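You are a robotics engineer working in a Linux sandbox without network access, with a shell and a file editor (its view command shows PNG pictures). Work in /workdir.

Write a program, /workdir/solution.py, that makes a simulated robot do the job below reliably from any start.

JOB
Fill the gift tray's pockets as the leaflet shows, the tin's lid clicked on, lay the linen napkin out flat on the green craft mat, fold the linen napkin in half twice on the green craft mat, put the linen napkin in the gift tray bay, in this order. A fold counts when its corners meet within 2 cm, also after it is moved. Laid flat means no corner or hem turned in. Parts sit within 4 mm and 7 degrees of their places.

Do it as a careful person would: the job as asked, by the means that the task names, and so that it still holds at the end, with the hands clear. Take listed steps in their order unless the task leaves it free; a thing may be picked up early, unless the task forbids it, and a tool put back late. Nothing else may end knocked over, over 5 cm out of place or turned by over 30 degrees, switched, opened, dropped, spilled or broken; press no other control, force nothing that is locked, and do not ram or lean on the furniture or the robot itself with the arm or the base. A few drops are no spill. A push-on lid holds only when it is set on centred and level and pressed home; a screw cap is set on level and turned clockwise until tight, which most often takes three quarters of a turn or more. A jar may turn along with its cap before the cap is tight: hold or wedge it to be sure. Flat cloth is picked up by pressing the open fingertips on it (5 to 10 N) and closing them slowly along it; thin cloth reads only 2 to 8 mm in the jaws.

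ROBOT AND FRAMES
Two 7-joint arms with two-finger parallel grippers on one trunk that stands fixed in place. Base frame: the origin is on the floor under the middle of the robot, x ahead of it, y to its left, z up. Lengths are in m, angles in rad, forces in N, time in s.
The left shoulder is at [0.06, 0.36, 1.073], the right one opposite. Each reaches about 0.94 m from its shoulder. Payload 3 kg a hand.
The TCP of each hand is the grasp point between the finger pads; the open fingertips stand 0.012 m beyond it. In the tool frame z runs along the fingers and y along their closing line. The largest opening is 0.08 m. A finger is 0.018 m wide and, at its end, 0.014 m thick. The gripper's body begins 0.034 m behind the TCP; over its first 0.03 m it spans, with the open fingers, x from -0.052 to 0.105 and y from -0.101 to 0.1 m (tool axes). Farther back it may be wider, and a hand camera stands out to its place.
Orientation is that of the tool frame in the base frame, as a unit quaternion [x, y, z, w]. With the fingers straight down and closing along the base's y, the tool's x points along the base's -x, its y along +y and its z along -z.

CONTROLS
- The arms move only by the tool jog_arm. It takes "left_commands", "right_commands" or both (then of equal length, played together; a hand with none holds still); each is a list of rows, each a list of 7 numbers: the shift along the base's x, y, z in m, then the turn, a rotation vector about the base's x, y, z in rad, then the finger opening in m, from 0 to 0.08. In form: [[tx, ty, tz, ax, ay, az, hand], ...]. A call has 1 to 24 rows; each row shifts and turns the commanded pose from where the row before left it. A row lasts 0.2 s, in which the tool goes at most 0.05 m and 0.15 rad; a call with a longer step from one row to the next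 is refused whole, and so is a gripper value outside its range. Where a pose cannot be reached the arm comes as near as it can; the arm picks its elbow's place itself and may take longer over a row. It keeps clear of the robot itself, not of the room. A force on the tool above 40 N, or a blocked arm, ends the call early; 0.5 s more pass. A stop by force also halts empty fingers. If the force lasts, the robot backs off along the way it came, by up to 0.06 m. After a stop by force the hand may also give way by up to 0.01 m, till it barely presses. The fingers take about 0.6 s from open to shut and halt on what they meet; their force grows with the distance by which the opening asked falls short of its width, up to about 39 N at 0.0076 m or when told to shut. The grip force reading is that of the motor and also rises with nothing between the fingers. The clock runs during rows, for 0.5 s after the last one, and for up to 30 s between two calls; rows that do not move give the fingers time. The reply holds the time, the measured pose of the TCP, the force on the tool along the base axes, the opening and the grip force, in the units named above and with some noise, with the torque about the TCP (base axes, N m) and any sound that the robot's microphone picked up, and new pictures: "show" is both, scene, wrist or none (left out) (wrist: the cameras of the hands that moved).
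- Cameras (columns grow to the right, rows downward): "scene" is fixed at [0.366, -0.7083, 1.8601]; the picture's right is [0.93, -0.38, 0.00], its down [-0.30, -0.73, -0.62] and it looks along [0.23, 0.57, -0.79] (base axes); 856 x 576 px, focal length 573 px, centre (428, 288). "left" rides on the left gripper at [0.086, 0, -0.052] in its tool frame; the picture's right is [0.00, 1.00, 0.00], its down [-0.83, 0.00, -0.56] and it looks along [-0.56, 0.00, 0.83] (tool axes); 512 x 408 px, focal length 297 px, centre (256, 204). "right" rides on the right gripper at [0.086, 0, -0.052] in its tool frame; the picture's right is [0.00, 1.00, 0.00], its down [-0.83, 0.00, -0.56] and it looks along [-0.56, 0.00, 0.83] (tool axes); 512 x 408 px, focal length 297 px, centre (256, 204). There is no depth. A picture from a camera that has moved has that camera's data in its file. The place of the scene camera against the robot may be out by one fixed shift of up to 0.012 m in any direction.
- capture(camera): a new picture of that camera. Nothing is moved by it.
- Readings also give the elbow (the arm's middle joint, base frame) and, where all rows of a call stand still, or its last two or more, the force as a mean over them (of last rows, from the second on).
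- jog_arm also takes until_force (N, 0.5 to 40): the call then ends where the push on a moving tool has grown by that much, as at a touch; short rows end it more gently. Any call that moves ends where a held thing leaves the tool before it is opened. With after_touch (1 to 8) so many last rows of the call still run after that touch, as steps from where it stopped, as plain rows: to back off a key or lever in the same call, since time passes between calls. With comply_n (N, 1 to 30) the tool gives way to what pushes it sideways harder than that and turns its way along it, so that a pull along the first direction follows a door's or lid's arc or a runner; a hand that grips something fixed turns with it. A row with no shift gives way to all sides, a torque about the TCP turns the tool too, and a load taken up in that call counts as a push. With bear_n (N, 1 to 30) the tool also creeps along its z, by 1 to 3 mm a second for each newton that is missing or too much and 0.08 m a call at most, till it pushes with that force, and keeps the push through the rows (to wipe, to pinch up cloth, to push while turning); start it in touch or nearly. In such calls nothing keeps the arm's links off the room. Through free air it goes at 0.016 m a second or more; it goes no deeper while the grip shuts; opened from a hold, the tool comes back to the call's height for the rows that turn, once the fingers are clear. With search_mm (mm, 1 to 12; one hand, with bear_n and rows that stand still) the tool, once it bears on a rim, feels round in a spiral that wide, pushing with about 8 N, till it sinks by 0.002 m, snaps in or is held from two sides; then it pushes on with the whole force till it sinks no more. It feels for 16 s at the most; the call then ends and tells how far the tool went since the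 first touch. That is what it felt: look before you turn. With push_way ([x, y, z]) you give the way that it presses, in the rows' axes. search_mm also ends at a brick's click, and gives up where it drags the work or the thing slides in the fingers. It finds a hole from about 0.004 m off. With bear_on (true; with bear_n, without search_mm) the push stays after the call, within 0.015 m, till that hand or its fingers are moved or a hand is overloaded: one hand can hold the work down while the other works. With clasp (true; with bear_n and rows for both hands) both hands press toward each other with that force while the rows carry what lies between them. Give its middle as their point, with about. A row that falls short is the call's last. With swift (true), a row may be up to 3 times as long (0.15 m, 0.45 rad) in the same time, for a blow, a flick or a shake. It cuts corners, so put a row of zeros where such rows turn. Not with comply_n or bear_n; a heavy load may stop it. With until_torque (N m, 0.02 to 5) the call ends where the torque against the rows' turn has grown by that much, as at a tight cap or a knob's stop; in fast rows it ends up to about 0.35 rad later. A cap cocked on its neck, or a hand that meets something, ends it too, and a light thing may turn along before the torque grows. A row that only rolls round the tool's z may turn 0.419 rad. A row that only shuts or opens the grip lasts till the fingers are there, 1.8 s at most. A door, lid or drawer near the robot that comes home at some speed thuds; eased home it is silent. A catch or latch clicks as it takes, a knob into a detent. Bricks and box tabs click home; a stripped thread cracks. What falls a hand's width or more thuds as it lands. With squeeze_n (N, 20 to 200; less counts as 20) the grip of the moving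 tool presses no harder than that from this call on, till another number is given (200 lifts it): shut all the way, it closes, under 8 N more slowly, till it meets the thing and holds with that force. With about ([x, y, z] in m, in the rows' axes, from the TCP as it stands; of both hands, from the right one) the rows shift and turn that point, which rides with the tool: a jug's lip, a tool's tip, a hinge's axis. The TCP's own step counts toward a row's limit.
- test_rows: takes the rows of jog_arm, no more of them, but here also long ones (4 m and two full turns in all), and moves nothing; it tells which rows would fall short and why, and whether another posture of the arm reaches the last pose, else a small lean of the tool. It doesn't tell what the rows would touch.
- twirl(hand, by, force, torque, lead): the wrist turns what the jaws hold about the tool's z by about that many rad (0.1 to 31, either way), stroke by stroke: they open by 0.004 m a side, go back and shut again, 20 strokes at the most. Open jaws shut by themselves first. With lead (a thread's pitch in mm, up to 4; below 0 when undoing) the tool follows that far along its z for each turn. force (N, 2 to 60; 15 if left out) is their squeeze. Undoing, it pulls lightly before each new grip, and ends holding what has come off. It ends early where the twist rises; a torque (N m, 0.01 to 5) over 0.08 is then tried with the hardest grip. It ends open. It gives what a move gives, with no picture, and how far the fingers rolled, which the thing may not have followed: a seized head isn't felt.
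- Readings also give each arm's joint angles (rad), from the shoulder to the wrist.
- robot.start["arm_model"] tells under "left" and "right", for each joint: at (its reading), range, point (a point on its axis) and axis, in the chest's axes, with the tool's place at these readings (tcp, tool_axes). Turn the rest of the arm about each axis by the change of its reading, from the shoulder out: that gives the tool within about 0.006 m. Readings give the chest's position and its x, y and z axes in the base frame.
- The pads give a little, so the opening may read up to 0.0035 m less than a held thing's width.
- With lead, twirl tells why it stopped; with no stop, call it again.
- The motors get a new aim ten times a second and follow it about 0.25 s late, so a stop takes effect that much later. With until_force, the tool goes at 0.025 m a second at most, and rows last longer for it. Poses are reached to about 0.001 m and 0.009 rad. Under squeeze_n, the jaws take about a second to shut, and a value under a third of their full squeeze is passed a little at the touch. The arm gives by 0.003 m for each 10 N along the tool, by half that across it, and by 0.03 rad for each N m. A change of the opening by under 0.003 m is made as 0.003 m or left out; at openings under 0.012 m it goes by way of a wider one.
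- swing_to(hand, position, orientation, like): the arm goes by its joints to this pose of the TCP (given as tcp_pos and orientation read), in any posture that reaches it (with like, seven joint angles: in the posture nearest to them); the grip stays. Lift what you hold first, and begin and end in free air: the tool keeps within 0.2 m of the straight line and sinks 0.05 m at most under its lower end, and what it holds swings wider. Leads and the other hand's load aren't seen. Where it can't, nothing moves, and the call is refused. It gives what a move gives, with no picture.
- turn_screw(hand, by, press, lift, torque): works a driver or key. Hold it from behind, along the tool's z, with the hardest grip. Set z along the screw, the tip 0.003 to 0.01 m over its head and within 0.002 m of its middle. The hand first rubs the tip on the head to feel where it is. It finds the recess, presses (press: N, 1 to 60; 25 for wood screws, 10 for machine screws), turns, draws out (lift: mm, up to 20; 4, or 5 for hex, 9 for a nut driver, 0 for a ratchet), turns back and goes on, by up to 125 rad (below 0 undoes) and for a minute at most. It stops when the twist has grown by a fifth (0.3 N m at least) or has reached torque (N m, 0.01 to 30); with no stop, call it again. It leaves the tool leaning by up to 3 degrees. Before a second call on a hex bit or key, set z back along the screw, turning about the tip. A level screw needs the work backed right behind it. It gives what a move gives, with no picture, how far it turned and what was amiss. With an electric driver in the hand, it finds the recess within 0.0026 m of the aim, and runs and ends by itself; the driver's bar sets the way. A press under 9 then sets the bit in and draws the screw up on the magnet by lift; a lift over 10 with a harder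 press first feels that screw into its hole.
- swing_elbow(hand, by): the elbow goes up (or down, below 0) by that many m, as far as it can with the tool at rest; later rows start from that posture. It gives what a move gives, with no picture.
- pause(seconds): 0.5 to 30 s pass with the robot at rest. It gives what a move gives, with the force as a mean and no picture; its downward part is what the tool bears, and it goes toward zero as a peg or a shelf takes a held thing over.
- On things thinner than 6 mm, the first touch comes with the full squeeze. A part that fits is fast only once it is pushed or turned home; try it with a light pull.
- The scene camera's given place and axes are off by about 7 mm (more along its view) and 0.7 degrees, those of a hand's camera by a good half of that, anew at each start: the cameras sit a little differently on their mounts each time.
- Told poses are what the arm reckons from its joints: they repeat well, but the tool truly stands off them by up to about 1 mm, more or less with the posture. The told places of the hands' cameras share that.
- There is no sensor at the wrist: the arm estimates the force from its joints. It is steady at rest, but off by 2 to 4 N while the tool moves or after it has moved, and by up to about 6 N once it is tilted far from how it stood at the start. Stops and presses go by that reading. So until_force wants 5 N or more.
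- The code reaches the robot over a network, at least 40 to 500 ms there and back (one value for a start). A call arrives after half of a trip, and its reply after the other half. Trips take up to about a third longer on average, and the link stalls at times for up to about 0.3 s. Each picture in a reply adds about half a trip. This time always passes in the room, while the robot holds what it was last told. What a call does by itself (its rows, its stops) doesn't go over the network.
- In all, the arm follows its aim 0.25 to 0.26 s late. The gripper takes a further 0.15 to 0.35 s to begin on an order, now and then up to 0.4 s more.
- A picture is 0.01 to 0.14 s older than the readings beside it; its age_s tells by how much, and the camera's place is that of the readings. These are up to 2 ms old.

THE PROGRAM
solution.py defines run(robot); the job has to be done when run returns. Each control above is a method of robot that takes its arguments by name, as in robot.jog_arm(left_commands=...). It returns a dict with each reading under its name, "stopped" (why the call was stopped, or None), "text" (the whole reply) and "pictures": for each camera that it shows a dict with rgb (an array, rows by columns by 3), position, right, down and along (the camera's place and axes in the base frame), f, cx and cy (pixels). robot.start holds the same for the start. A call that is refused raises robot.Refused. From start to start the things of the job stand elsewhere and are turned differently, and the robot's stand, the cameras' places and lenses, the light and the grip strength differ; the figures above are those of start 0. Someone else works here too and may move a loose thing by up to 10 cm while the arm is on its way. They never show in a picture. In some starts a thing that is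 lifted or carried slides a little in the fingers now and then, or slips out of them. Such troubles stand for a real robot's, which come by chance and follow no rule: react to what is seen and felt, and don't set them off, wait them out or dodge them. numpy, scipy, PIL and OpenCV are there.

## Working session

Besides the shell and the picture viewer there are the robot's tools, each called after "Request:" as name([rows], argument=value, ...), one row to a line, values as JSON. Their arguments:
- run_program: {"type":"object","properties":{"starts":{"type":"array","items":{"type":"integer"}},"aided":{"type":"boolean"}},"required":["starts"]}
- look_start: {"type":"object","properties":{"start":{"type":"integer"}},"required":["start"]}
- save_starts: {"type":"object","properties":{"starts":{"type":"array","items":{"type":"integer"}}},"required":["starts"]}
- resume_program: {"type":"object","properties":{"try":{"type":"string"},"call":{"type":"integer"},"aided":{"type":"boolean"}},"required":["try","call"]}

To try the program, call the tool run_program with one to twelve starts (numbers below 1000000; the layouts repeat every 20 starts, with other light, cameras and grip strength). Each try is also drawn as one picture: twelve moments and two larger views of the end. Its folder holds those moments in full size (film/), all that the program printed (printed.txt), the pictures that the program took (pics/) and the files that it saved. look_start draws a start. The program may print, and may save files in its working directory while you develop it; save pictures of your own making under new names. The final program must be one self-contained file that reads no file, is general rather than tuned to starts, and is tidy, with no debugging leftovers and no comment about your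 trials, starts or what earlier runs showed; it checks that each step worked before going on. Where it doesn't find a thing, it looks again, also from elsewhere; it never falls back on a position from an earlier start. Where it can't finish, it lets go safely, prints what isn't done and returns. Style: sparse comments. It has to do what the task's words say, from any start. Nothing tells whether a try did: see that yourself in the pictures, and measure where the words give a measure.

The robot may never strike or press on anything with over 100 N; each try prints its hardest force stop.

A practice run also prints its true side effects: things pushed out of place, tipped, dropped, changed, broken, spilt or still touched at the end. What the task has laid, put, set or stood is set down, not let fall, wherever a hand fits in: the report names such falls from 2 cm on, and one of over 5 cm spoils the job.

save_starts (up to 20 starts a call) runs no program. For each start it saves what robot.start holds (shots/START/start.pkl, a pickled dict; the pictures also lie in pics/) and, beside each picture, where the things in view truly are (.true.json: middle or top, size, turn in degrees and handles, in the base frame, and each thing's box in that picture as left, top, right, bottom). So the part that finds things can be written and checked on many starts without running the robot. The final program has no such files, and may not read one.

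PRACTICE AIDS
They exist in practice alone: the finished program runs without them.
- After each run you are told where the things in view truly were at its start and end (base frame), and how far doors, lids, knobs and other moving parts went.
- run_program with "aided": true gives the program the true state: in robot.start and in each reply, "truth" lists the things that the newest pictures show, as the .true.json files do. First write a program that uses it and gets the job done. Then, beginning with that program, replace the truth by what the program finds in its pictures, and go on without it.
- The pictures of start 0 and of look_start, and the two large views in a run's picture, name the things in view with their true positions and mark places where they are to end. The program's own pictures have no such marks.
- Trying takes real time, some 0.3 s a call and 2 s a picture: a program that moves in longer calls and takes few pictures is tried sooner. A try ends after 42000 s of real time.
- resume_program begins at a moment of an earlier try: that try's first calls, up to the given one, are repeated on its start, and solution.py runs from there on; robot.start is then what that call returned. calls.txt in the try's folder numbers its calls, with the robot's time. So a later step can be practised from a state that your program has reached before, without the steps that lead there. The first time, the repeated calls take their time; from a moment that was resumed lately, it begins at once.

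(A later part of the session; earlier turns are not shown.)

```bash
cd /workdir; cat src/cloth.py | grep -v '#DBG$' | sed -n 1,340p
```

```text
# ---------------------------------------------------------------- handling the napkin

TOUCH = MAT + TIPS
OTHER = {"left": "right", "right": "left"}
FLANK = {"left": 1, "right": -1}
FACING = {"left": np.radians(-90), "right": np.radians(107)}
SWEEP = {"left": np.radians([-125, -58]), "right": np.radians([85, 133])}
HIGHEST = {"left": 1.5, "right": 1.44}
LOWEST = {"left": 1.0, "right": 1.04}
RAISED = np.radians(34)
BITE = 0.051
INSET = 0.016
BIAS = {"left": 0.0, "right": -0.002}
ROUNDS = 10


def aslant(way, pitch):
    """Fingers toward this bearing and this far above level, the camera on top."""
    return upright(way + np.pi, -SQUARE - pitch)


def stance(hand, xy, yaw, floor=MAT, lean=0.0):
    """The pose that presses both fingertips down at xy, or None where it is out of reach."""
    for lean in sorted(np.radians(np.arange(-31, 23)), key=lambda a: abs(a - lean)):
        ahead = TIPS * np.sin(lean) - 0.007 * np.clip(lean / 0.1, -1, 1)
        pos = at(xy - ahead * heading(yaw), floor - 0.0007 + TIPS * np.cos(lean) + 0.007 * abs(np.sin(lean)))
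        if 0.26 < stretch(hand, pos, upright(yaw, lean)) < 0.694:
            return pos, upright(yaw, lean), lean
    return None


def into_reach(xy):
    """The least shift that lets the right hand pinch at this place."""
    away = xy - SHOULDER["right"][:2]
    return -unit(away) * max(norm(away) - 0.808, 0)


def near_lean(xy):
    """Close to the shoulder, leaning back keeps the left wrist off its stop."""
    return -0.2 * (norm(xy - SHOULDER["left"][:2]) < 0.44)


class Pinch:
    """Where and how a hand pinches; slide is the way it goes while it shuts."""

    def __init__(self, hand, xy, yaw, opening, slide=(0, 0), floor=MAT, lean=0.0):
        self.hand, self.xy, self.yaw, self.opening = hand, np.asarray(xy, float), yaw, opening
        self.slide = np.asarray(slide, float)
        self.pose = stance(hand, self.xy, yaw, floor, lean)


def side_pinch(hand, xy, inward, bite, floor=MAT, lean=0.0):
    """Closes evenly along a side with the camera outside, a little askew where the arm reaches no other way."""
    yaw = easy_yaw(hand, xy, bearing(inward), 2 * np.pi)
    pinches = [Pinch(hand, xy, yaw + FLANK[hand] * skew, bite, floor=floor, lean=lean) for skew in np.arange(0, 0.5, 0.06)]
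    return next((p for p in pinches if p.pose), pinches[0])


def closing(opening, steps, slide=(0, 0)):
    """Rows that shut the fingers slowly; the slight rocking keeps the rows from waiting on the fingers."""
    openings = [*np.linspace(opening, 0.013, steps)[1:], 0.0, 0.0, 0.0]
    return [[*np.divide(slide, len(openings)), 0, 0, 0, 0.02 * (-1) ** i, o] for i, o in enumerate(openings)]


class Hold:
    """Cloth held taut between both hands. Its angle is the bearing from the right hand to the left one, its height the left hand's."""

    def __init__(self, rig, width=None, leans=(0.0, 0.0), rise=0.0):
        span = (rig.pos("left") - rig.pos("right"))[:2]
        self.angle, self.width, self.rise = bearing(span), width or norm(span), rise
        self.leans, self.yaws = dict(zip(HANDS, leans)), {h: rig.yaw(h) - self.angle for h in HANDS}

    def station(self, xy, z, angle, roll=0.0, width=None):
        station = {}
        for hand in HANDS:
            pos = at(xy + FLANK[hand] * (width or self.width) / 2 * heading(angle), z + self.rise * (hand == "right"))
            rot = Rot.from_rotvec(at(-roll * heading(angle), 0)) * upright(angle + self.yaws[hand], self.leans[hand])
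            station[hand] = pos, reaching(hand, pos, rot)
        return station

    def within_reach(self, xy, z, angle, roll):
        for _ in range(40):
            pos, rot = self.station(xy, z, angle, roll)["right"]
            if stretch("right", pos, rot) <= 0.692:
                break
            xy = xy - 0.005 * heading(radial("right", pos) * (z > 0.9))
        return xy


class Napkin:
    """The work on the napkin."""

    def __init__(self, rig, packer):
        self.rig, self.packer = rig, packer
        self.mat, self.place, self.spot = None, None, None
        self.stage, self.dog_ear, self.leeway, self.bites = "heaped", None, 0.0, []

    @property
    def one_layer(self):
        """What a single layer reads in the jaws; a hard grip presses it thinner."""
        most = 0.00185 if self.rig.grip_force("left") > 40 else 0.00205
        return float(np.median([bite for bite in self.bites if 0.00165 < bite < most] or [0.0017]))

    @property
    def tray(self):
        return self.packer.tray

    @property
    def bay(self):
        return Frame(self.tray.world(BAY), self.tray.yaw, (0.106, 0.108))

    # ------------------------------------------------------------ looking

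    def view_from(self, xy, height):
        rig, xy, lean = self.rig, np.asarray(xy, float), np.radians(-20)
        yaw = float(np.clip(radial("left", xy), -0.3, 0.3))
        pos = viewpoint(at(xy - heading(yaw) * height * 0.15, MAT + height), yaw, lean)
        while stretch("left", pos, upright(yaw, lean)) > 0.68:
            pos, lean = pos - at(heading(radial("left", pos)) * 0.015, 0), lean + 0.03
        rig.travel(*rig.route("left", pos, yaw, lean, OPEN))
        rig.untwist("left")
        return rig.look("left")

    def find_mat(self):
        """Finds the mat, the napkin's place at the corner that both arms reach, and the spot where the napkin is hung."""
        views, guess = [], self.tray.world([0.12, 0.48])
        for _ in range(4):
            views.append(self.view_from(guess - [0.02, 0], 0.58))
            for mat in map(green_area, (views[-1:], views)):
                if mat is not None and mat.half.min() > 0.255:
                    self.mat, self.place = mat, Frame(mat.world(0.012 - mat.half), mat.yaw, (0, 0))
                    self.spot = np.array([0.48, np.clip(mat.centre[1] - 0.2, 0.12, 0.17)])
                    while norm(self.place.world([0, SIDE]) - SHOULDER["left"][:2]) < 0.29 or self.place.centre[0] < 0.33:
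                        self.place.centre = self.place.world([0.005, 0])
                    return
            guess = np.array([0.6, 0.4]) if mat is None else mat.centre
        raise Trouble("the mat was not found")

    def outline(self, view, z):
        mask = napkin_pixels(view, self.mat, self.packer.brown)
        shape = None if mask is None else Outline(view, mask, z)
        return shape

    def survey(self, xy, height=0.44, z=MAT + 0.002):
        for guess, above in ((xy, height), (self.mat.centre, 0.56), (self.tray.world([0.2, 0.06]), 0.5), (self.tray.centre, 0.5)):
            shape = self.outline(self.view_from(guess, above), z)
            if shape is not None and (shape.seen.mean() < 0.98 or norm(shape.centre - guess) > 0.12):
                shape = self.outline(self.view_from(shape.centre, height + 0.03), z)
            if shape is not None and shape.area > 0.004:
                return shape
        raise Trouble("the napkin was not found")

    def sight(self, hand, turn, z, top, depth):
        """What the hand's camera, at this height, sees of the hanging cloth from top down."""
        rot = aslant(FACING[hand] + 0.4 * turn, RAISED)
        pos = at(self.spot - 0.27 * heading(FACING[hand] + turn), z) - rot.apply(CAMERA_AT)
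        self.move({hand: (at(pos, max(pos[2], LOWEST[hand])), rot, OPEN)}, {"rows": 1})
        return Screen(self.rig.look(hand), at(self.spot, top), depth)

    # ------------------------------------------------------------ moves

    def move(self, *stations, **options):
        stopped = self.rig.travel(*stations, **options)
        if stopped:
            raise Trouble(f"a move ended early: {stopped}")

    def lifted(self, hand, by, shift=(0, 0)):
        """The pose of a hand that rises from where it aims."""
        pos, rot = self.rig.aim[hand]
        return pos + at(shift, by), reaching(hand, pos + at(shift, by), rot)

    def park(self):
        """Takes the right hand out of the way, past the left one if need be."""
        rig = self.rig
        for _ in range(3):
            pos = rig.pos("right")
            if not rig.travel({"right": (at(pos - [0, 0.03, 0], max(pos[2], 0.88)),)}, *rig.route("right", at([0.40, self.tray.centre[1] - 0.32], 1.02), 0.3, 0.0)):
                break
            rig.travel(*rig.route("left", at([0.5, rig.pos("left")[1] + 0.1], max(rig.pos("left")[2], 1.1)), 0.3))
            rig.untwist("left")
        rig.untwist("right")

    def hover(self, pinches, above=0.05):
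        if any(p.pose is None for p in pinches):
            raise Trouble("the napkin is out of reach")
        wide = 0.04 * (len(pinches) > 1)
        for p in sorted(pinches, key=lambda p: p.hand):
            self.move(*self.rig.route(p.hand, p.pose[0] + [0, FLANK[p.hand] * wide, above + wide / 2], p.yaw, p.pose[2], p.opening))
        self.move(*({p.hand: (p.pose[0] + UP * z, p.pose[1]) for p in pinches} | {"pace": 0.03} for z in (0.04, 0.018)))
        self.rig.settle(*(p.hand for p in pinches))

    def pinch(self, *pinches, above=0.05):
        """Sets the fingertips down and closes them along the cloth, without a rest in between."""
        rig, rows = self.rig, {}
        self.hover(pinches, above)
        for p in pinches:
            down = np.r_[p.pose[0] - rig.pos(p.hand), (p.pose[1] * rig.rot(p.hand).inv()).as_rotvec()]
            rows[p.hand] = [[*(down * t), p.opening] for t in (0.4, 0.3, 0.2, 0.1)] + closing(p.opening, int(p.opening / 0.0065), p.slide)
        rig.play(rows, squeeze_n=200)
        rig.travel({p.hand: (rig.pos(p.hand) + UP * 0.025,) for p in pinches} | {"pace": 0.013})
        return all(self.holds(p.hand) for p in pinches)

    def holds(self, hand):
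        return self.rig.grip[hand] < 0.01 and self.rig.width(hand) >= 0.0011

    def check(self, *hands):
        for hand in hands:
            if not self.holds(hand):
                raise Trouble(f"the {hand} hand holds no cloth")

    def drop(self, *hands):
        self.rig.travel({h: (None, None, 0.04) for h in hands}, {h: self.lifted(h, 0.08) for h in hands})

    def abandon(self):
        """Sets down on the mat whatever the hands still hold, and takes them clear."""
        rig = self.rig
        holders = sorted(filter(self.holds, HANDS), key=lambda h: rig.pos(h)[2])
        if max(rig.pos(h)[2] for h in holders or HANDS) < TOUCH + 0.05:
            holders = []
        for hand in HANDS:
            if hand not in holders[-1:]:
                pos = rig.pos(hand)
                aside = at(pos[:2] + [0, FLANK[hand] * 0.12 * (pos[2] > 0.95)], max(pos[2], 0.95))
                rig.travel({hand: (None, None, 0.05)}, {hand: (aside, reaching(hand, aside, rig.rot(hand)))})
        if "right" not in holders[-1:]:
            self.park()
        if "left" not in holders[-1:]:
            rig.travel(*rig.route("left", at(self.place.world([0.2, 0.42]), 1.15), 0.0))
        for hand in holders[-1:]:
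            xy = self.place.world([0.1, 0.08] if hand == "right" else [0.2, 0.2])
            for place, z in ((rig.pos(hand), 1.25), (xy + [0.06, 0], 1.2), (xy, TOUCH + 0.03)):
                rig.travel(*rig.route(hand, at(place, z), radial(hand, place)), pace=0.035)
            self.drop(hand)
            self.park()

    def glide(self, hold, xy, z, angle):
        """Carries the hold gently, rising first."""
        left, right = map(self.rig.pos, HANDS)
        start = np.r_[(left + right)[:2] / 2, hold.angle, norm((left - right)[:2]), left[2]]
        way = np.r_[xy, angle, hold.width, z] - start
        n = 4 + int(max(norm(way[:2]) + abs(way[2]) * hold.width / 2, abs(way[2]) * 0.35, abs(way[4])) / 0.03)
        stations = []
        for t in np.arange(1, n + 1) / n:
            s = start + way * np.repeat([0.5 - 0.5 * np.cos(np.pi * t), np.sin(SQUARE * t)], (4, 1))
            stations.append(hold.station(s[:2], s[4], s[2], width=s[3]))
        self.move(*stations, {"rows": 3})
        self.rig.settle(*HANDS)
        self.check(*HANDS)

    def draw(self, hold, end, angle, path, pace=0.035, roll=0.0):
        """Lifts the cloth clear, then draws it toward the robot through distances from the end and heights, the fingertips trailing by roll."""
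        steps = []
        for i, (distance, height) in enumerate(path):
            xy, trail = end + distance * self.mat.axes[0], roll * min(i / 2, 1)
            steps.append((hold.within_reach(xy, TOUCH + height, angle, trail), TOUCH + height, angle, trail))
        self.glide(hold, *steps[0][:3])
        self.move(*(hold.station(*step) for step in steps[1:]), pace=pace)
        self.check(*HANDS)

    def shove(self, xy, yaw, path, floor, opening=OPEN, lean=0.0):
        """The left fingertips press on the cloth and take it along a path of places and turns."""
        yaw = easy_yaw("left", xy, yaw, turn=path[-1][1])
        path = [(xy, 0.0)] + path
        presses = [Pinch("left", place, yaw + turn, opening, floor=floor, lean=lean) for place, turn in path]
        if any(p.pose is None for p in presses):
            raise Trouble("the napkin is out of reach")
        self.hover(presses[:1])
        stations = [{"left": b.pose[:2], "rows": int(max(norm(b.xy - a.xy) / 0.018, abs(b.yaw - a.yaw) / 0.12)) + 1} for a, b in zip(presses, presses[1:])]
        self.rig.travel({"left": presses[0].pose[:2], "pace": 0.005}, *stations, {"left": (presses[-1].pose[0] + UP * 0.06,), "pace": 0.025})

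    # ------------------------------------------------------------ opening it out in the air

    def grab(self, shape, by_top):
        """The left hand takes the napkin and hangs it up: a heap by its top, a folded one by its top layer at the open corner."""
        rig, folded = self.rig, self.stage == "folded"
        core = shape.core(0.025 if folded else 0.04)
        wanted = shape.centre if by_top else shape.quad[2 if folded else 3 if self.dog_ear is None else self.dog_ear]
        beyond = np.abs(norm(core - SHOULDER["left"][:2], axis=1) - 0.59) - 0.23
        on_rim = self.tray.holds(core, -0.045) & ~self.bay.holds(core, 0.045)
        xy = core[np.argmin(norm(core - wanted, axis=1) + 10 * np.maximum(beyond, 0) + on_rim)]
        floor = MAT + 0.003 * self.tray.holds(xy) + 0.001 * np.clip(SIDE ** 2 / shape.area - 1, 0, 4)
        yaw, lean = (self.tray.yaw - SQUARE, 0.0) if self.tray.holds(xy) else (radial("left", xy), near_lean(xy))
        pinches = [Pinch("left", xy, yaw, bite, floor=floor - deeper, lean=lean) for bite, deeper in ((0.035, 0), (0.06, 0), (0.07, 0.002))[not folded:]]
        if by_top and pinches[0].pose:
            pos, _, lean = pinches[0].pose
            self.move(*rig.route("left", pos + UP * 0.1, yaw, lean, 0.04))
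            for height in (0.04, 0.02):
                if not self.holds("left"):
                    self.move({"left": (None, None, 0.04)}, {"left": (pos + UP * height,), "pace": 0.015}, {"left": (None, None, 0.0)}, squeeze_n=200)
        for pinch in pinches:
            if not self.holds("left"):
                self.pinch(pinch, above=0.08)
        self.check("left")
        self.stage = "heaped"
        self.move(*rig.route("left", at(xy + 0.1 * (self.spot - xy), 1.0), yaw), pace=0.035)
        self.move(*rig.route("left", at(xy + 0.6 * (self.spot - xy), 1.25), 0.3), pace=0.035)
        self.move(*rig.route("left", at(self.spot, HIGHEST["left"]), SQUARE, np.radians(-60)), pace=0.035)

    def approach(self, hand, point, way, opening):
        """Brings the raised fingers round a point of the hanging cloth. Tells the way back."""
        way = np.clip(FACING[hand] + wrap(way - FACING[hand], np.pi), *SWEEP[hand])
        back = -at(heading(way), 0.25)
        self.move({hand: (point + 0.08 * back, aslant(way, RAISED), opening)}, {hand: (point + 0.04 * back,), "pace": 0.025},
                  {hand: (point,), "pace": 0.014})
        return 0.12 * back * [1, 1, 0]

    def take(self, hand, point, way, opening, side=0, most=OPEN):
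        """Closes on a point of the hanging cloth, the finger on that side at rest. Backs off from an empty or too thick bite."""
        back, aside = self.approach(hand, point, way, opening), at(across(heading(way)) * side * 0.45 * opening, 0)
        self.move(*({hand: (point + t * aside, None, opening * (1 - t))} for t in (0.2, 0.4, 0.6, 1) if side), {hand: (None, None, 0.0)}, squeeze_n=200)
        bite = self.rig.width(hand) * (self.holds(hand) and self.rig.grip_force(hand) > 1)
        if not 0 < bite < most:
            self.move({hand: (point, None, opening)}, {hand: (point + back,)})
        return bite

    def comb(self, hand, tip, way):
        """Draws the nearly shut fingers down over the hanging tip, which turns a dog-ear out."""
        back = self.approach(hand, tip + UP * 0.038, way, OPEN)
        self.move({hand: (None, None, 0.004)})
        self.rig.travel({hand: (tip - UP * 0.04,)}, pace=0.005, until_force=12)
        self.move({hand: (None, None, OPEN)}, {hand: (tip - UP * 0.04 + back,)})

    def level(self, middle, apart, rots):
        """Swings both hands about each other till they are level, never farther apart than the cloth allows."""
        rig = self.rig
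        start, span = (rig.pos("left") + rig.pos("right")) / 2, rig.pos("left") - rig.pos("right")
        swing = Rot.align_vectors([[0, 1, 0]], [span])[0].as_rotvec()
        turns = {h: (rots[h] * rig.rot(h).inv()).as_rotvec() for h in HANDS}
        stations = []
        for t in np.arange(1, 9) / 8:
            half = Rot.from_rotvec(swing * t).apply(span) * (1 + t * (apart / norm(span) - 1)) / 2
            stations.append({h: (start + t * (middle - start) + FLANK[h] * half, Rot.from_rotvec(turns[h] * t) * rig.rot(h)) for h in HANDS})
        self.move(*stations, pace=0.03)

    def lowest_tip(self, hand):
        """The lowest tip of what the other hand holds, and the bearing along which it lies."""
        top, screens = HIGHEST[OTHER[hand]], []
        for drop in (0.36, 0.22):
```

```bash
cd /workdir; cat src/cloth.py | grep -v '#DBG$' | sed -n 341,700p
```

```text
            screens = [self.sight(hand, 0, top - drop, top - 0.04, 0.48)]
            if low := screens[0].lowest():
                screens += [self.sight(hand, aside, min(low[0][2], 1.32), low[0][2] + 0.14, 0.2) for aside in (-0.42, 0.42)]
                break
        found = hanging_tip(screens)
        if found is None or norm(found[0][:2] - self.spot) > 0.16 or not 0.11 < top - found[0][2] < 0.485:
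            raise Trouble("no tip of the napkin hangs free")
        return found

    def hand_over(self, hand, comb=False):
        """The hand takes the lowest tip of what the other one holds, which then lets go."""
        rig, holder = self.rig, OTHER[hand]
        if rig.rot(hand).apply(UP)[2] < -0.85:
            self.move(*rig.route(hand, at(self.spot + [0, FLANK[hand] * 0.36], 1.12), FACING[hand] + FLANK[hand] * (np.pi - 0.2), -0.35, OPEN))
        for attempt in range(4):
            turn = attempt % 2 * (0.4 if hand == "right" else 0.28)
            self.move({holder: (at(self.spot, HIGHEST[holder]), aslant(FACING[holder] - turn, np.radians(-30)))}, pace=0.025)
            self.check(holder)
            if comb and not attempt:
                self.comb(hand, *self.lowest_tip(hand))
            tip, way = self.lowest_tip(hand)
            self.bites.append(self.take(hand, tip + UP * (0.016 + 0.005 * (hand == "right") + 0.009 * attempt), way, 0.075))
            if self.bites[-1]:
                break
        self.check(hand)
        self.level(at(self.spot, 1.33), np.clip(norm(rig.pos("left") - rig.pos("right")), 0.12, 0.22), {h: aslant(FACING[h], np.radians(-50)) for h in HANDS})
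        self.check(hand)
        self.move({holder: (None, None, 0.05)}, {holder: (at(self.spot + [0, FLANK[holder] * 0.24], 1.3),)})

    def second_corner(self, thickest):
        """The right hand takes the higher of the two corners that hang beside the left hand's. Tells the yaw that untwists the hem."""
        rig, top = self.rig, at(self.spot, 1.41)
        self.move(*rig.route("left", top, 1.5, 0.0), pace=0.025)
        yaws, bites, depth = list(np.radians([-65, -130, -195, 5, 70])), [], 0.017
        for attempt in range(10):
            if not yaws or attempt > 7 + len(bites) or len(bites) > 2 or np.count_nonzero(bites) > 1:
                break
            yaw = yaws.pop(0)
            self.move(*rig.route("left", top, yaw, 0.0), {"rows": 8})
            self.check("left")
            found = outer_corner([self.sight("right", turn, top[2] - drop, top[2] - 0.19, 0.18) for turn, drop in ((0, 0.22), (-0.42, 0.32), (0.42, 0.32))])
            if found is None or not 0.23 < top[2] - found[0][2] < 0.303:
                continue
            tip, hem, side = found
            inward = bearing(top - tip)
            way = bearing(hem) + np.clip(wrap(inward - bearing(hem)), -0.6, 0.6)
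            turn = wrap(FACING["right"] - side * 0.3 - way)
            way = np.clip(FACING["right"] + wrap(way - FACING["right"]), *SWEEP["right"])
            if abs(wrap(way - bearing(hem))) > 0.9 or abs(wrap(way - inward)) > 1.15:
                yaws.insert(0, np.clip(wrap(yaw + turn + 1.2) - 1.2, -3.9, 1.5))
                continue
            bites.append(self.take("right", tip + depth * unit(hem + unit(top - tip)), way, 0.03, side, thickest))
            if self.holds("right"):
                wound = wrap(side * (yaw - inward) - 1.9) + 1.9
                return SQUARE + 2 * np.pi * round((yaw - side * wound - inward) / (2 * np.pi))
            yaws.insert(0, yaw)
            depth = 0.013 if bites[-1] else depth + 0.005
        return None

    def taut_width(self):
        """Draws the hands apart till the hem pulls at them. Tells how far apart they hold it without a pull."""
        rig, pulls = self.rig, []
        while len(pulls) < 7 and (not pulls or pulls[-1] < min(pulls) + 3):
            self.move({h: (rig.aim[h][0] + [0, FLANK[h] * 0.003, 0],) for h in HANDS}, {"rows": 2})
            pulls.append((rig.force("right") - rig.force("left"))[1] / 2)
        return norm(rig.aim["left"][0] - rig.aim["right"][0]) - 0.008

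    def unfurl(self):
        """Ends with the napkin hanging open from two neighbouring corners."""
        rig = self.rig
        for swap, spare in enumerate((0.00007, 0.00017, 0.00027, 0.002)):
            self.hand_over("right")
            self.hand_over("left", comb=self.dog_ear is not None and not swap)
            yaw = self.second_corner(self.one_layer + spare) if rig.width("left") < self.one_layer + 0.00025 + spare * swap else None
            if yaw is not None:
                break
            self.move(*rig.route("left", at(self.spot, 1.41), 1.5, 0.0))
        else:
            raise Trouble("no second corner came free")
        yaw = float(np.clip(yaw, radial("left", self.place.world([0, SIDE])) - 3.45, 1.5))
        self.move(*rig.route("left", rig.pos("left") - UP * 0.02, yaw, 0.0))
        yaws, lean = {"left": yaw, "right": radial("right", self.place.centre) - 1.96}, np.radians(-15)
        self.level(at(self.spot + [0, 0.03], 1.2), 0.272, {h: upright(yaws[h], lean) for h in HANDS})
        self.check(*HANDS)
        hold = Hold(rig, self.taut_width(), (lean, lean))
        hold.yaws = {h: yaws[h] - SQUARE for h in HANDS}
        return hold

    def lay(self, hold):
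        """Draws the napkin out on the mat toward the robot, brushing its lower hem back first."""
        end = self.place.world([0.032, SIDE / 2 + 0.002])
        run = min(self.mat.half[0] - 0.075 - self.mat.local(end)[0], 0.42)
        self.draw(hold, end, self.mat.yaw + SQUARE - 0.04,
                  [(run, 0.355), (run - 0.01, 0.332), (run - 0.05, 0.312), (run - 0.09, 0.288), (0.16, 0.14), (0.035, 0.045), (0, 0.026)])
        self.drop(*HANDS)
        self.stage = "spread"
        self.park()

    def smooth(self, shape, middle, stretched):
        """Both hands press beside two opposite corners and draw them apart, till the napkin is square about this middle."""
        presses, goals, diagonal = [], {}, self.mat.yaw + np.pi / 4
        for hand, k in (("right", 0), ("left", 2)):
            inward, least = unit(shape.quad[k - 2] - shape.quad[k]), max(0.036, 2 * min(shape.blunt[k], 0.025) + 0.02)
            inset = next((d for d in np.arange(least, 0.1, 0.004) if depth_in(shape.points, shape.quad[k] + inward * d) > 0.017), 0.1)
            presses.append(Pinch(hand, shape.quad[k] + inward * inset, diagonal, 0.012))
            goal = middle + FLANK[hand] * ((SIDE + stretched) / 2 ** 0.5 - inset) * heading(diagonal)
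            goals[hand] = stance(hand, goal, diagonal, lean=presses[-1].pose[2] if presses[-1].pose else 0.0)
        if None in goals.values():
            raise Trouble("the napkin is out of reach")
        self.hover(presses, 0.04)
        self.move({p.hand: p.pose[:2] for p in presses} | {"pace": 0.005}, {h: goal[:2] for h, goal in goals.items()} | {"pace": 0.008, "rows": 5},
                  {h: (goal[0] + UP * 0.06,) for h, goal in goals.items()} | {"pace": 0.02})
        self.park()

    def tug(self, shape):
        """The left hand draws the other two corners outward, one after the other."""
        for corner in shape.quad[1::2]:
            out = corner - shape.quad.mean(0)
            xy, by = corner - 0.025 * unit(out), 0.004 + np.clip(SIDE / 2 ** 0.5 - norm(out), 0, 0.014)
            self.shove(xy, radial("left", xy), [(xy + by * unit(out), 0.0)], MAT, 0.012, near_lean(xy))

    def onto_mat(self, middle):
        local = self.place.local(middle) - SIDE / 2
        return (np.clip(local, -0.002, [0.05, 0.03]) - local) @ self.place.axes

    def toward_right_hand(self, middle):
        return into_reach(middle - (SIDE / 2 - 0.016) * self.place.axes[1])

    def even_out(self, shift_of):
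        """Smooths the napkin till it lies flat and square, and needs no further shift."""
        stretched = 0.0
        for attempt, (least, bluntest) in enumerate(((0.8, 0.04), (0.9, 0.04), (0.93, 0.015), (0.945, 0.011), (np.inf, 0))):
            shape, slack = self.survey(self.place.world([0.17, 0.19])), min(0.0012 * attempt, 0.0035)
            spread, middle, sides = shape.area / SIDE ** 2, shape.quad[::2].mean(0), (0.324 - 2 * slack, 0.342)
            self.dog_ear = int(np.argmax(shape.blunt)) if spread > 0.93 and 0.0095 < shape.blunt.max() < 0.035 else None
            in_place = norm(shift_of(middle)) < 0.005 and abs(shape.turn - self.mat.yaw) < 0.03
            square = abs(shape.skew) < 0.007 + 4 * slack and min(shape.sides[:2] + shape.sides[2:]) / 2 > 0.3235
            if in_place and square and shape.is_oblong(sides, sides, 0.0058 + slack + self.leeway, 0.0058 + slack / 2 + self.leeway):
                return shape
            if spread < least or shape.blunt.max() > bluntest:
                break
            if attempt % 2 and in_place and shape.skew < 0.008 and shape.blunt.max() < 0.015:
                self.tug(shape)
            else:
                stretched += np.clip(0.35 * shape.skew, -0.003, 0.003) * (attempt > 0)
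                self.smooth(shape, middle + shift_of(middle), stretched)
        raise Trouble("the napkin does not lie flat")

    def flatten(self, shape, by_top):
        """Lays the napkin flat on the mat, then brings its right hem within the right hand's reach."""
        self.grab(shape, by_top)
        self.lay(self.unfurl())
        shape = self.even_out(self.onto_mat)
        return self.even_out(self.toward_right_hand) if norm(self.toward_right_hand(shape.quad.mean(0))) > 0.005 else shape

    # ------------------------------------------------------------ folding

    def drape(self, hold, end, path, roll=0.0):
        """Lays the doubled cloth down behind the hands and lets its crease tip over."""
        rig, way = self.rig, -heading(self.mat.yaw)
        self.draw(hold, end, self.mat.yaw + SQUARE, path, 0.03, roll)
        rig.travel({h: (rig.aim[h][0] + at(way * 0.012, 0.002), None, 0.03) for h in HANDS} | {"rows": 4})
        rig.travel({h: self.lifted(h, 0.012, way * 0.04) for h in HANDS} | {"pace": 0.015},
                   {h: self.lifted(h, 0.1, way * 0.04 + [0, FLANK[h] * 0.02]) for h in HANDS})
        self.park()

    def expect(self, shape, length, width, dent, blunt):
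        if not shape.is_oblong(length, width, dent, blunt):
            raise Trouble("the napkin's corners do not meet")
        return shape

    def first_fold(self, shape):
        """Both hands lift the napkin by the middles of its side hems."""
        ends = {"right": shape.quad[:2].mean(0), "left": shape.quad[2:].mean(0)}
        line = unit(ends["left"] - ends["right"])
        pinches = [side_pinch(h, ends[h] - FLANK[h] * line * INSET - BIAS[h] * across(line), -FLANK[h] * line, BITE) for h in HANDS]
        self.pinch(*pinches, above=0.04)
        self.check(*HANDS)
        self.stage = "folded"
        end = self.place.world([max(0.022, 0.445 - self.place.centre[0]), 0.162])
        self.drape(Hold(self.rig, leans=[p.pose[2] for p in pinches]), end, [(0.192, 0.172), (0.147, 0.122), (0.075, 0.075), (0.025, 0.03), (0, 0.007)])
        return self.expect(self.survey(end + [0.06, 0], 0.38, MAT + 0.003), (0.161, 0.174), (0.326, 0.346), 0.0072, 0.0095)

    def turn_strip(self, shape):
        """Turns the strip on the mat till it points at the robot, its crease to the right."""
        angle = bearing(shape.quad[2:].mean(0) - shape.quad[:2].mean(0)) - SQUARE
        turn, end = wrap(self.mat.yaw + SQUARE - angle), np.array([0.17, 0.135])
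        while end[1] > 0.088 and norm(self.place.world(end - [0, 0.068]) - SHOULDER["right"][:2]) > 0.77:
            end[1] -= 0.005
        end = self.place.world(end) + into_reach(self.place.world(end - [0, 0.068]))
        self.shove(shape.quad.mean(0), angle, [(self.place.world([0.185, 0.19]), 0.3 * turn), (self.place.world([0.185, 0.17]), 0.7 * turn), (end, turn)], MAT)
        return self.expect(self.survey(end, 0.38, MAT + 0.003), (0.324, 0.348), (0.16, 0.176), 0.009, 0.011)

    def arch(self, shape):
        """The right hand lifts the strip by its crease, so that both layers stand as one arch, whose open side the left hand takes."""
        rig, line = self.rig, across(heading(shape.turn))
        pinch = side_pinch("right", shape.quad[:2].mean(0) + INSET * line + 0.0015 * heading(shape.turn), line, BITE, MAT - 0.0013, np.radians(22))
        yaw, goal = easy_yaw("left", shape.centre, bearing(-line), 2 * np.pi), at(pinch.xy + 0.136 * line, MAT + 0.042)
        self.move(*rig.route("left", goal + at(0.072 * line, 0.048), yaw, np.radians(36), 0.075))
        self.pinch(pinch, above=0.04)
        self.check("right")
        top = pinch.pose[0] + at(0.0195 * line, 0.089)
        self.move({"right": (top, reaching("right", top, upright(pinch.yaw, np.radians(8))))}, pace=0.015)
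        self.move({"left": (goal + at(0.04 * line, 0.01),)}, {"left": (goal,), "pace": 0.015})
        rig.play({"left": closing(0.075, 8)}, squeeze_n=200)
        self.check(*HANDS)
        if rig.width("left") < 0.0027 or max(map(rig.width, HANDS)) > 0.0049:
            raise Trouble("the hands do not hold both layers evenly")
        return {"left": yaw, "right": pinch.yaw}

    def second_fold(self, shape):
        """Swings the arch level about the right hand and drapes it."""
        rig, yaws = self.rig, self.arch(shape)
        leans, pivot, span = np.radians([16.4, 27.6]), rig.pos("right"), rig.pos("left") - rig.pos("right")
        swing = Rot.from_rotvec(at(heading(shape.turn) * np.radians(19.6), 0))
        places = pivot + UP * 0.02 + swing.apply(span - 0.002 * unit(span)), pivot + UP * 0.02
        self.move({h: (pos, reaching(h, pos, upright(yaws[h], lean))) for h, pos, lean in zip(HANDS, places, leans)} | {"rows": 5}, {"rows": 2})
        end = self.place.world([max(0.045, 0.46 - self.place.centre[0]), max(self.place.local(shape.centre)[1], 0.1)])
        self.drape(Hold(rig, leans=leans, rise=places[1][2] - places[0][2]), end,
                   [(0.22, 0.175), (0.19, 0.14), (0.1, 0.08), (0.04, 0.045), (0, 0.028)], np.radians(25))
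        shape = self.survey(end + [0.065, 0], 0.28, MAT + 0.005)
        return self.expect(shape, (0.16, 0.177), (0.16, 0.177), 0.008, 0.0095)

    # ------------------------------------------------------------ stowing

    def line_up(self, shape, goal):
        """Slides the packet along the mat and sets it square to the tray."""
        middle, turn = shape.quad.mean(0), wrap(self.tray.yaw - shape.turn)
        self.shove(middle + 0.025 * heading(shape.turn), shape.turn,
                   [(middle + t * (goal - middle) + 0.025 * heading(self.tray.yaw), t * turn) for t in (0.4, 0.7, 1)], MAT + 0.002)
        return self.expect(self.survey(goal, 0.28, MAT + 0.005), (0.159, 0.179), (0.159, 0.179), 0.0095, 0.011)

    def stow(self, shape):
        """Takes the packet by its closed corner and draws it over the rim into the bay."""
        self.move(*self.rig.route("left", at(self.place.world([0.15, 0.35]), 1.05), 0.0))
        self.packer.refind_tray()
        self.park()
        rig, way, goal, inner = self.rig, -unit(self.tray.axes.sum(0)), self.bay.world([0.012, 0]), 0.035
        shape = self.line_up(shape, goal - way * 0.335)
        bite = inner + 0.012
        pinch = Pinch("left", shape.quad[0] + way * (bite / 2 - inner), bearing(way) + SQUARE, bite, -way * (bite - 0.008) / 2, MAT + 0.002)
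        self.pinch(pinch, above=0.06)
        self.check("left")
        start, end = rig.pos("left")[:2], goal + way * (norm(shape.quad[0] - shape.quad.mean(0)) - inner + 0.01)
        self.move({"left": (at(start + way * 0.02, 0.795), upright(pinch.yaw))}, {"left": (at(end - way * 0.04, 0.795),)},
                  {"left": (at(end, RIM + TIPS + 0.004),)}, pace=0.015)
        rig.travel({"left": (None, None, 0.04), "rows": 4})
        rig.travel({"left": (at(end + way * 0.015, 0.8),), "pace": 0.01}, {"left": (at(end + way * 0.015, 0.88),)})

    def centre_in_bay(self):
        """Slides the packet off the rim where it rests on it."""
        for attempt in range(4):
            shape = self.survey(self.bay.centre, 0.3, MAT + 0.008)
            off, turn = self.bay.local(shape.quad.mean(0)), wrap(self.bay.yaw - shape.turn)
            if self.bay.holds(shape.points, 0.003).all():
                return self.expect(shape, (0.157, 0.183), (0.157, 0.183), 0.011, 0.014)
            if attempt == 3 or norm(off) > 0.08:
                raise Trouble("the napkin does not lie in the bay")
            press = np.clip(off, -0.03, 0.03)
            self.shove(self.bay.world(press), self.bay.yaw - SQUARE - turn / 2, [(self.bay.world(np.clip(press - off, -0.03, 0.03)), turn)], MAT + 0.005)

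    def work(self):
        """Does the job from the opening out to the stowing, and over again where a step fails."""
        self.park()
        self.find_mat()
        guess = self.tray.world([0.21, 0.065])
        for attempt in range(ROUNDS):
            self.leeway = 0.0006 * min(attempt, 4)
            shape, guess = self.survey(guess), self.place.world([0.17, 0.19])
            try:
                shape = self.flatten(shape, self.stage == "heaped" and attempt % 2 == 0)
                self.stow(self.second_fold(self.turn_strip(self.first_fold(shape))))
                self.centre_in_bay()
                return
            except SETBACKS as trouble:
                print(f"Starting over with the napkin: {trouble}")  #FINAL
                self.abandon()
        raise Trouble("every round with the napkin failed")
```

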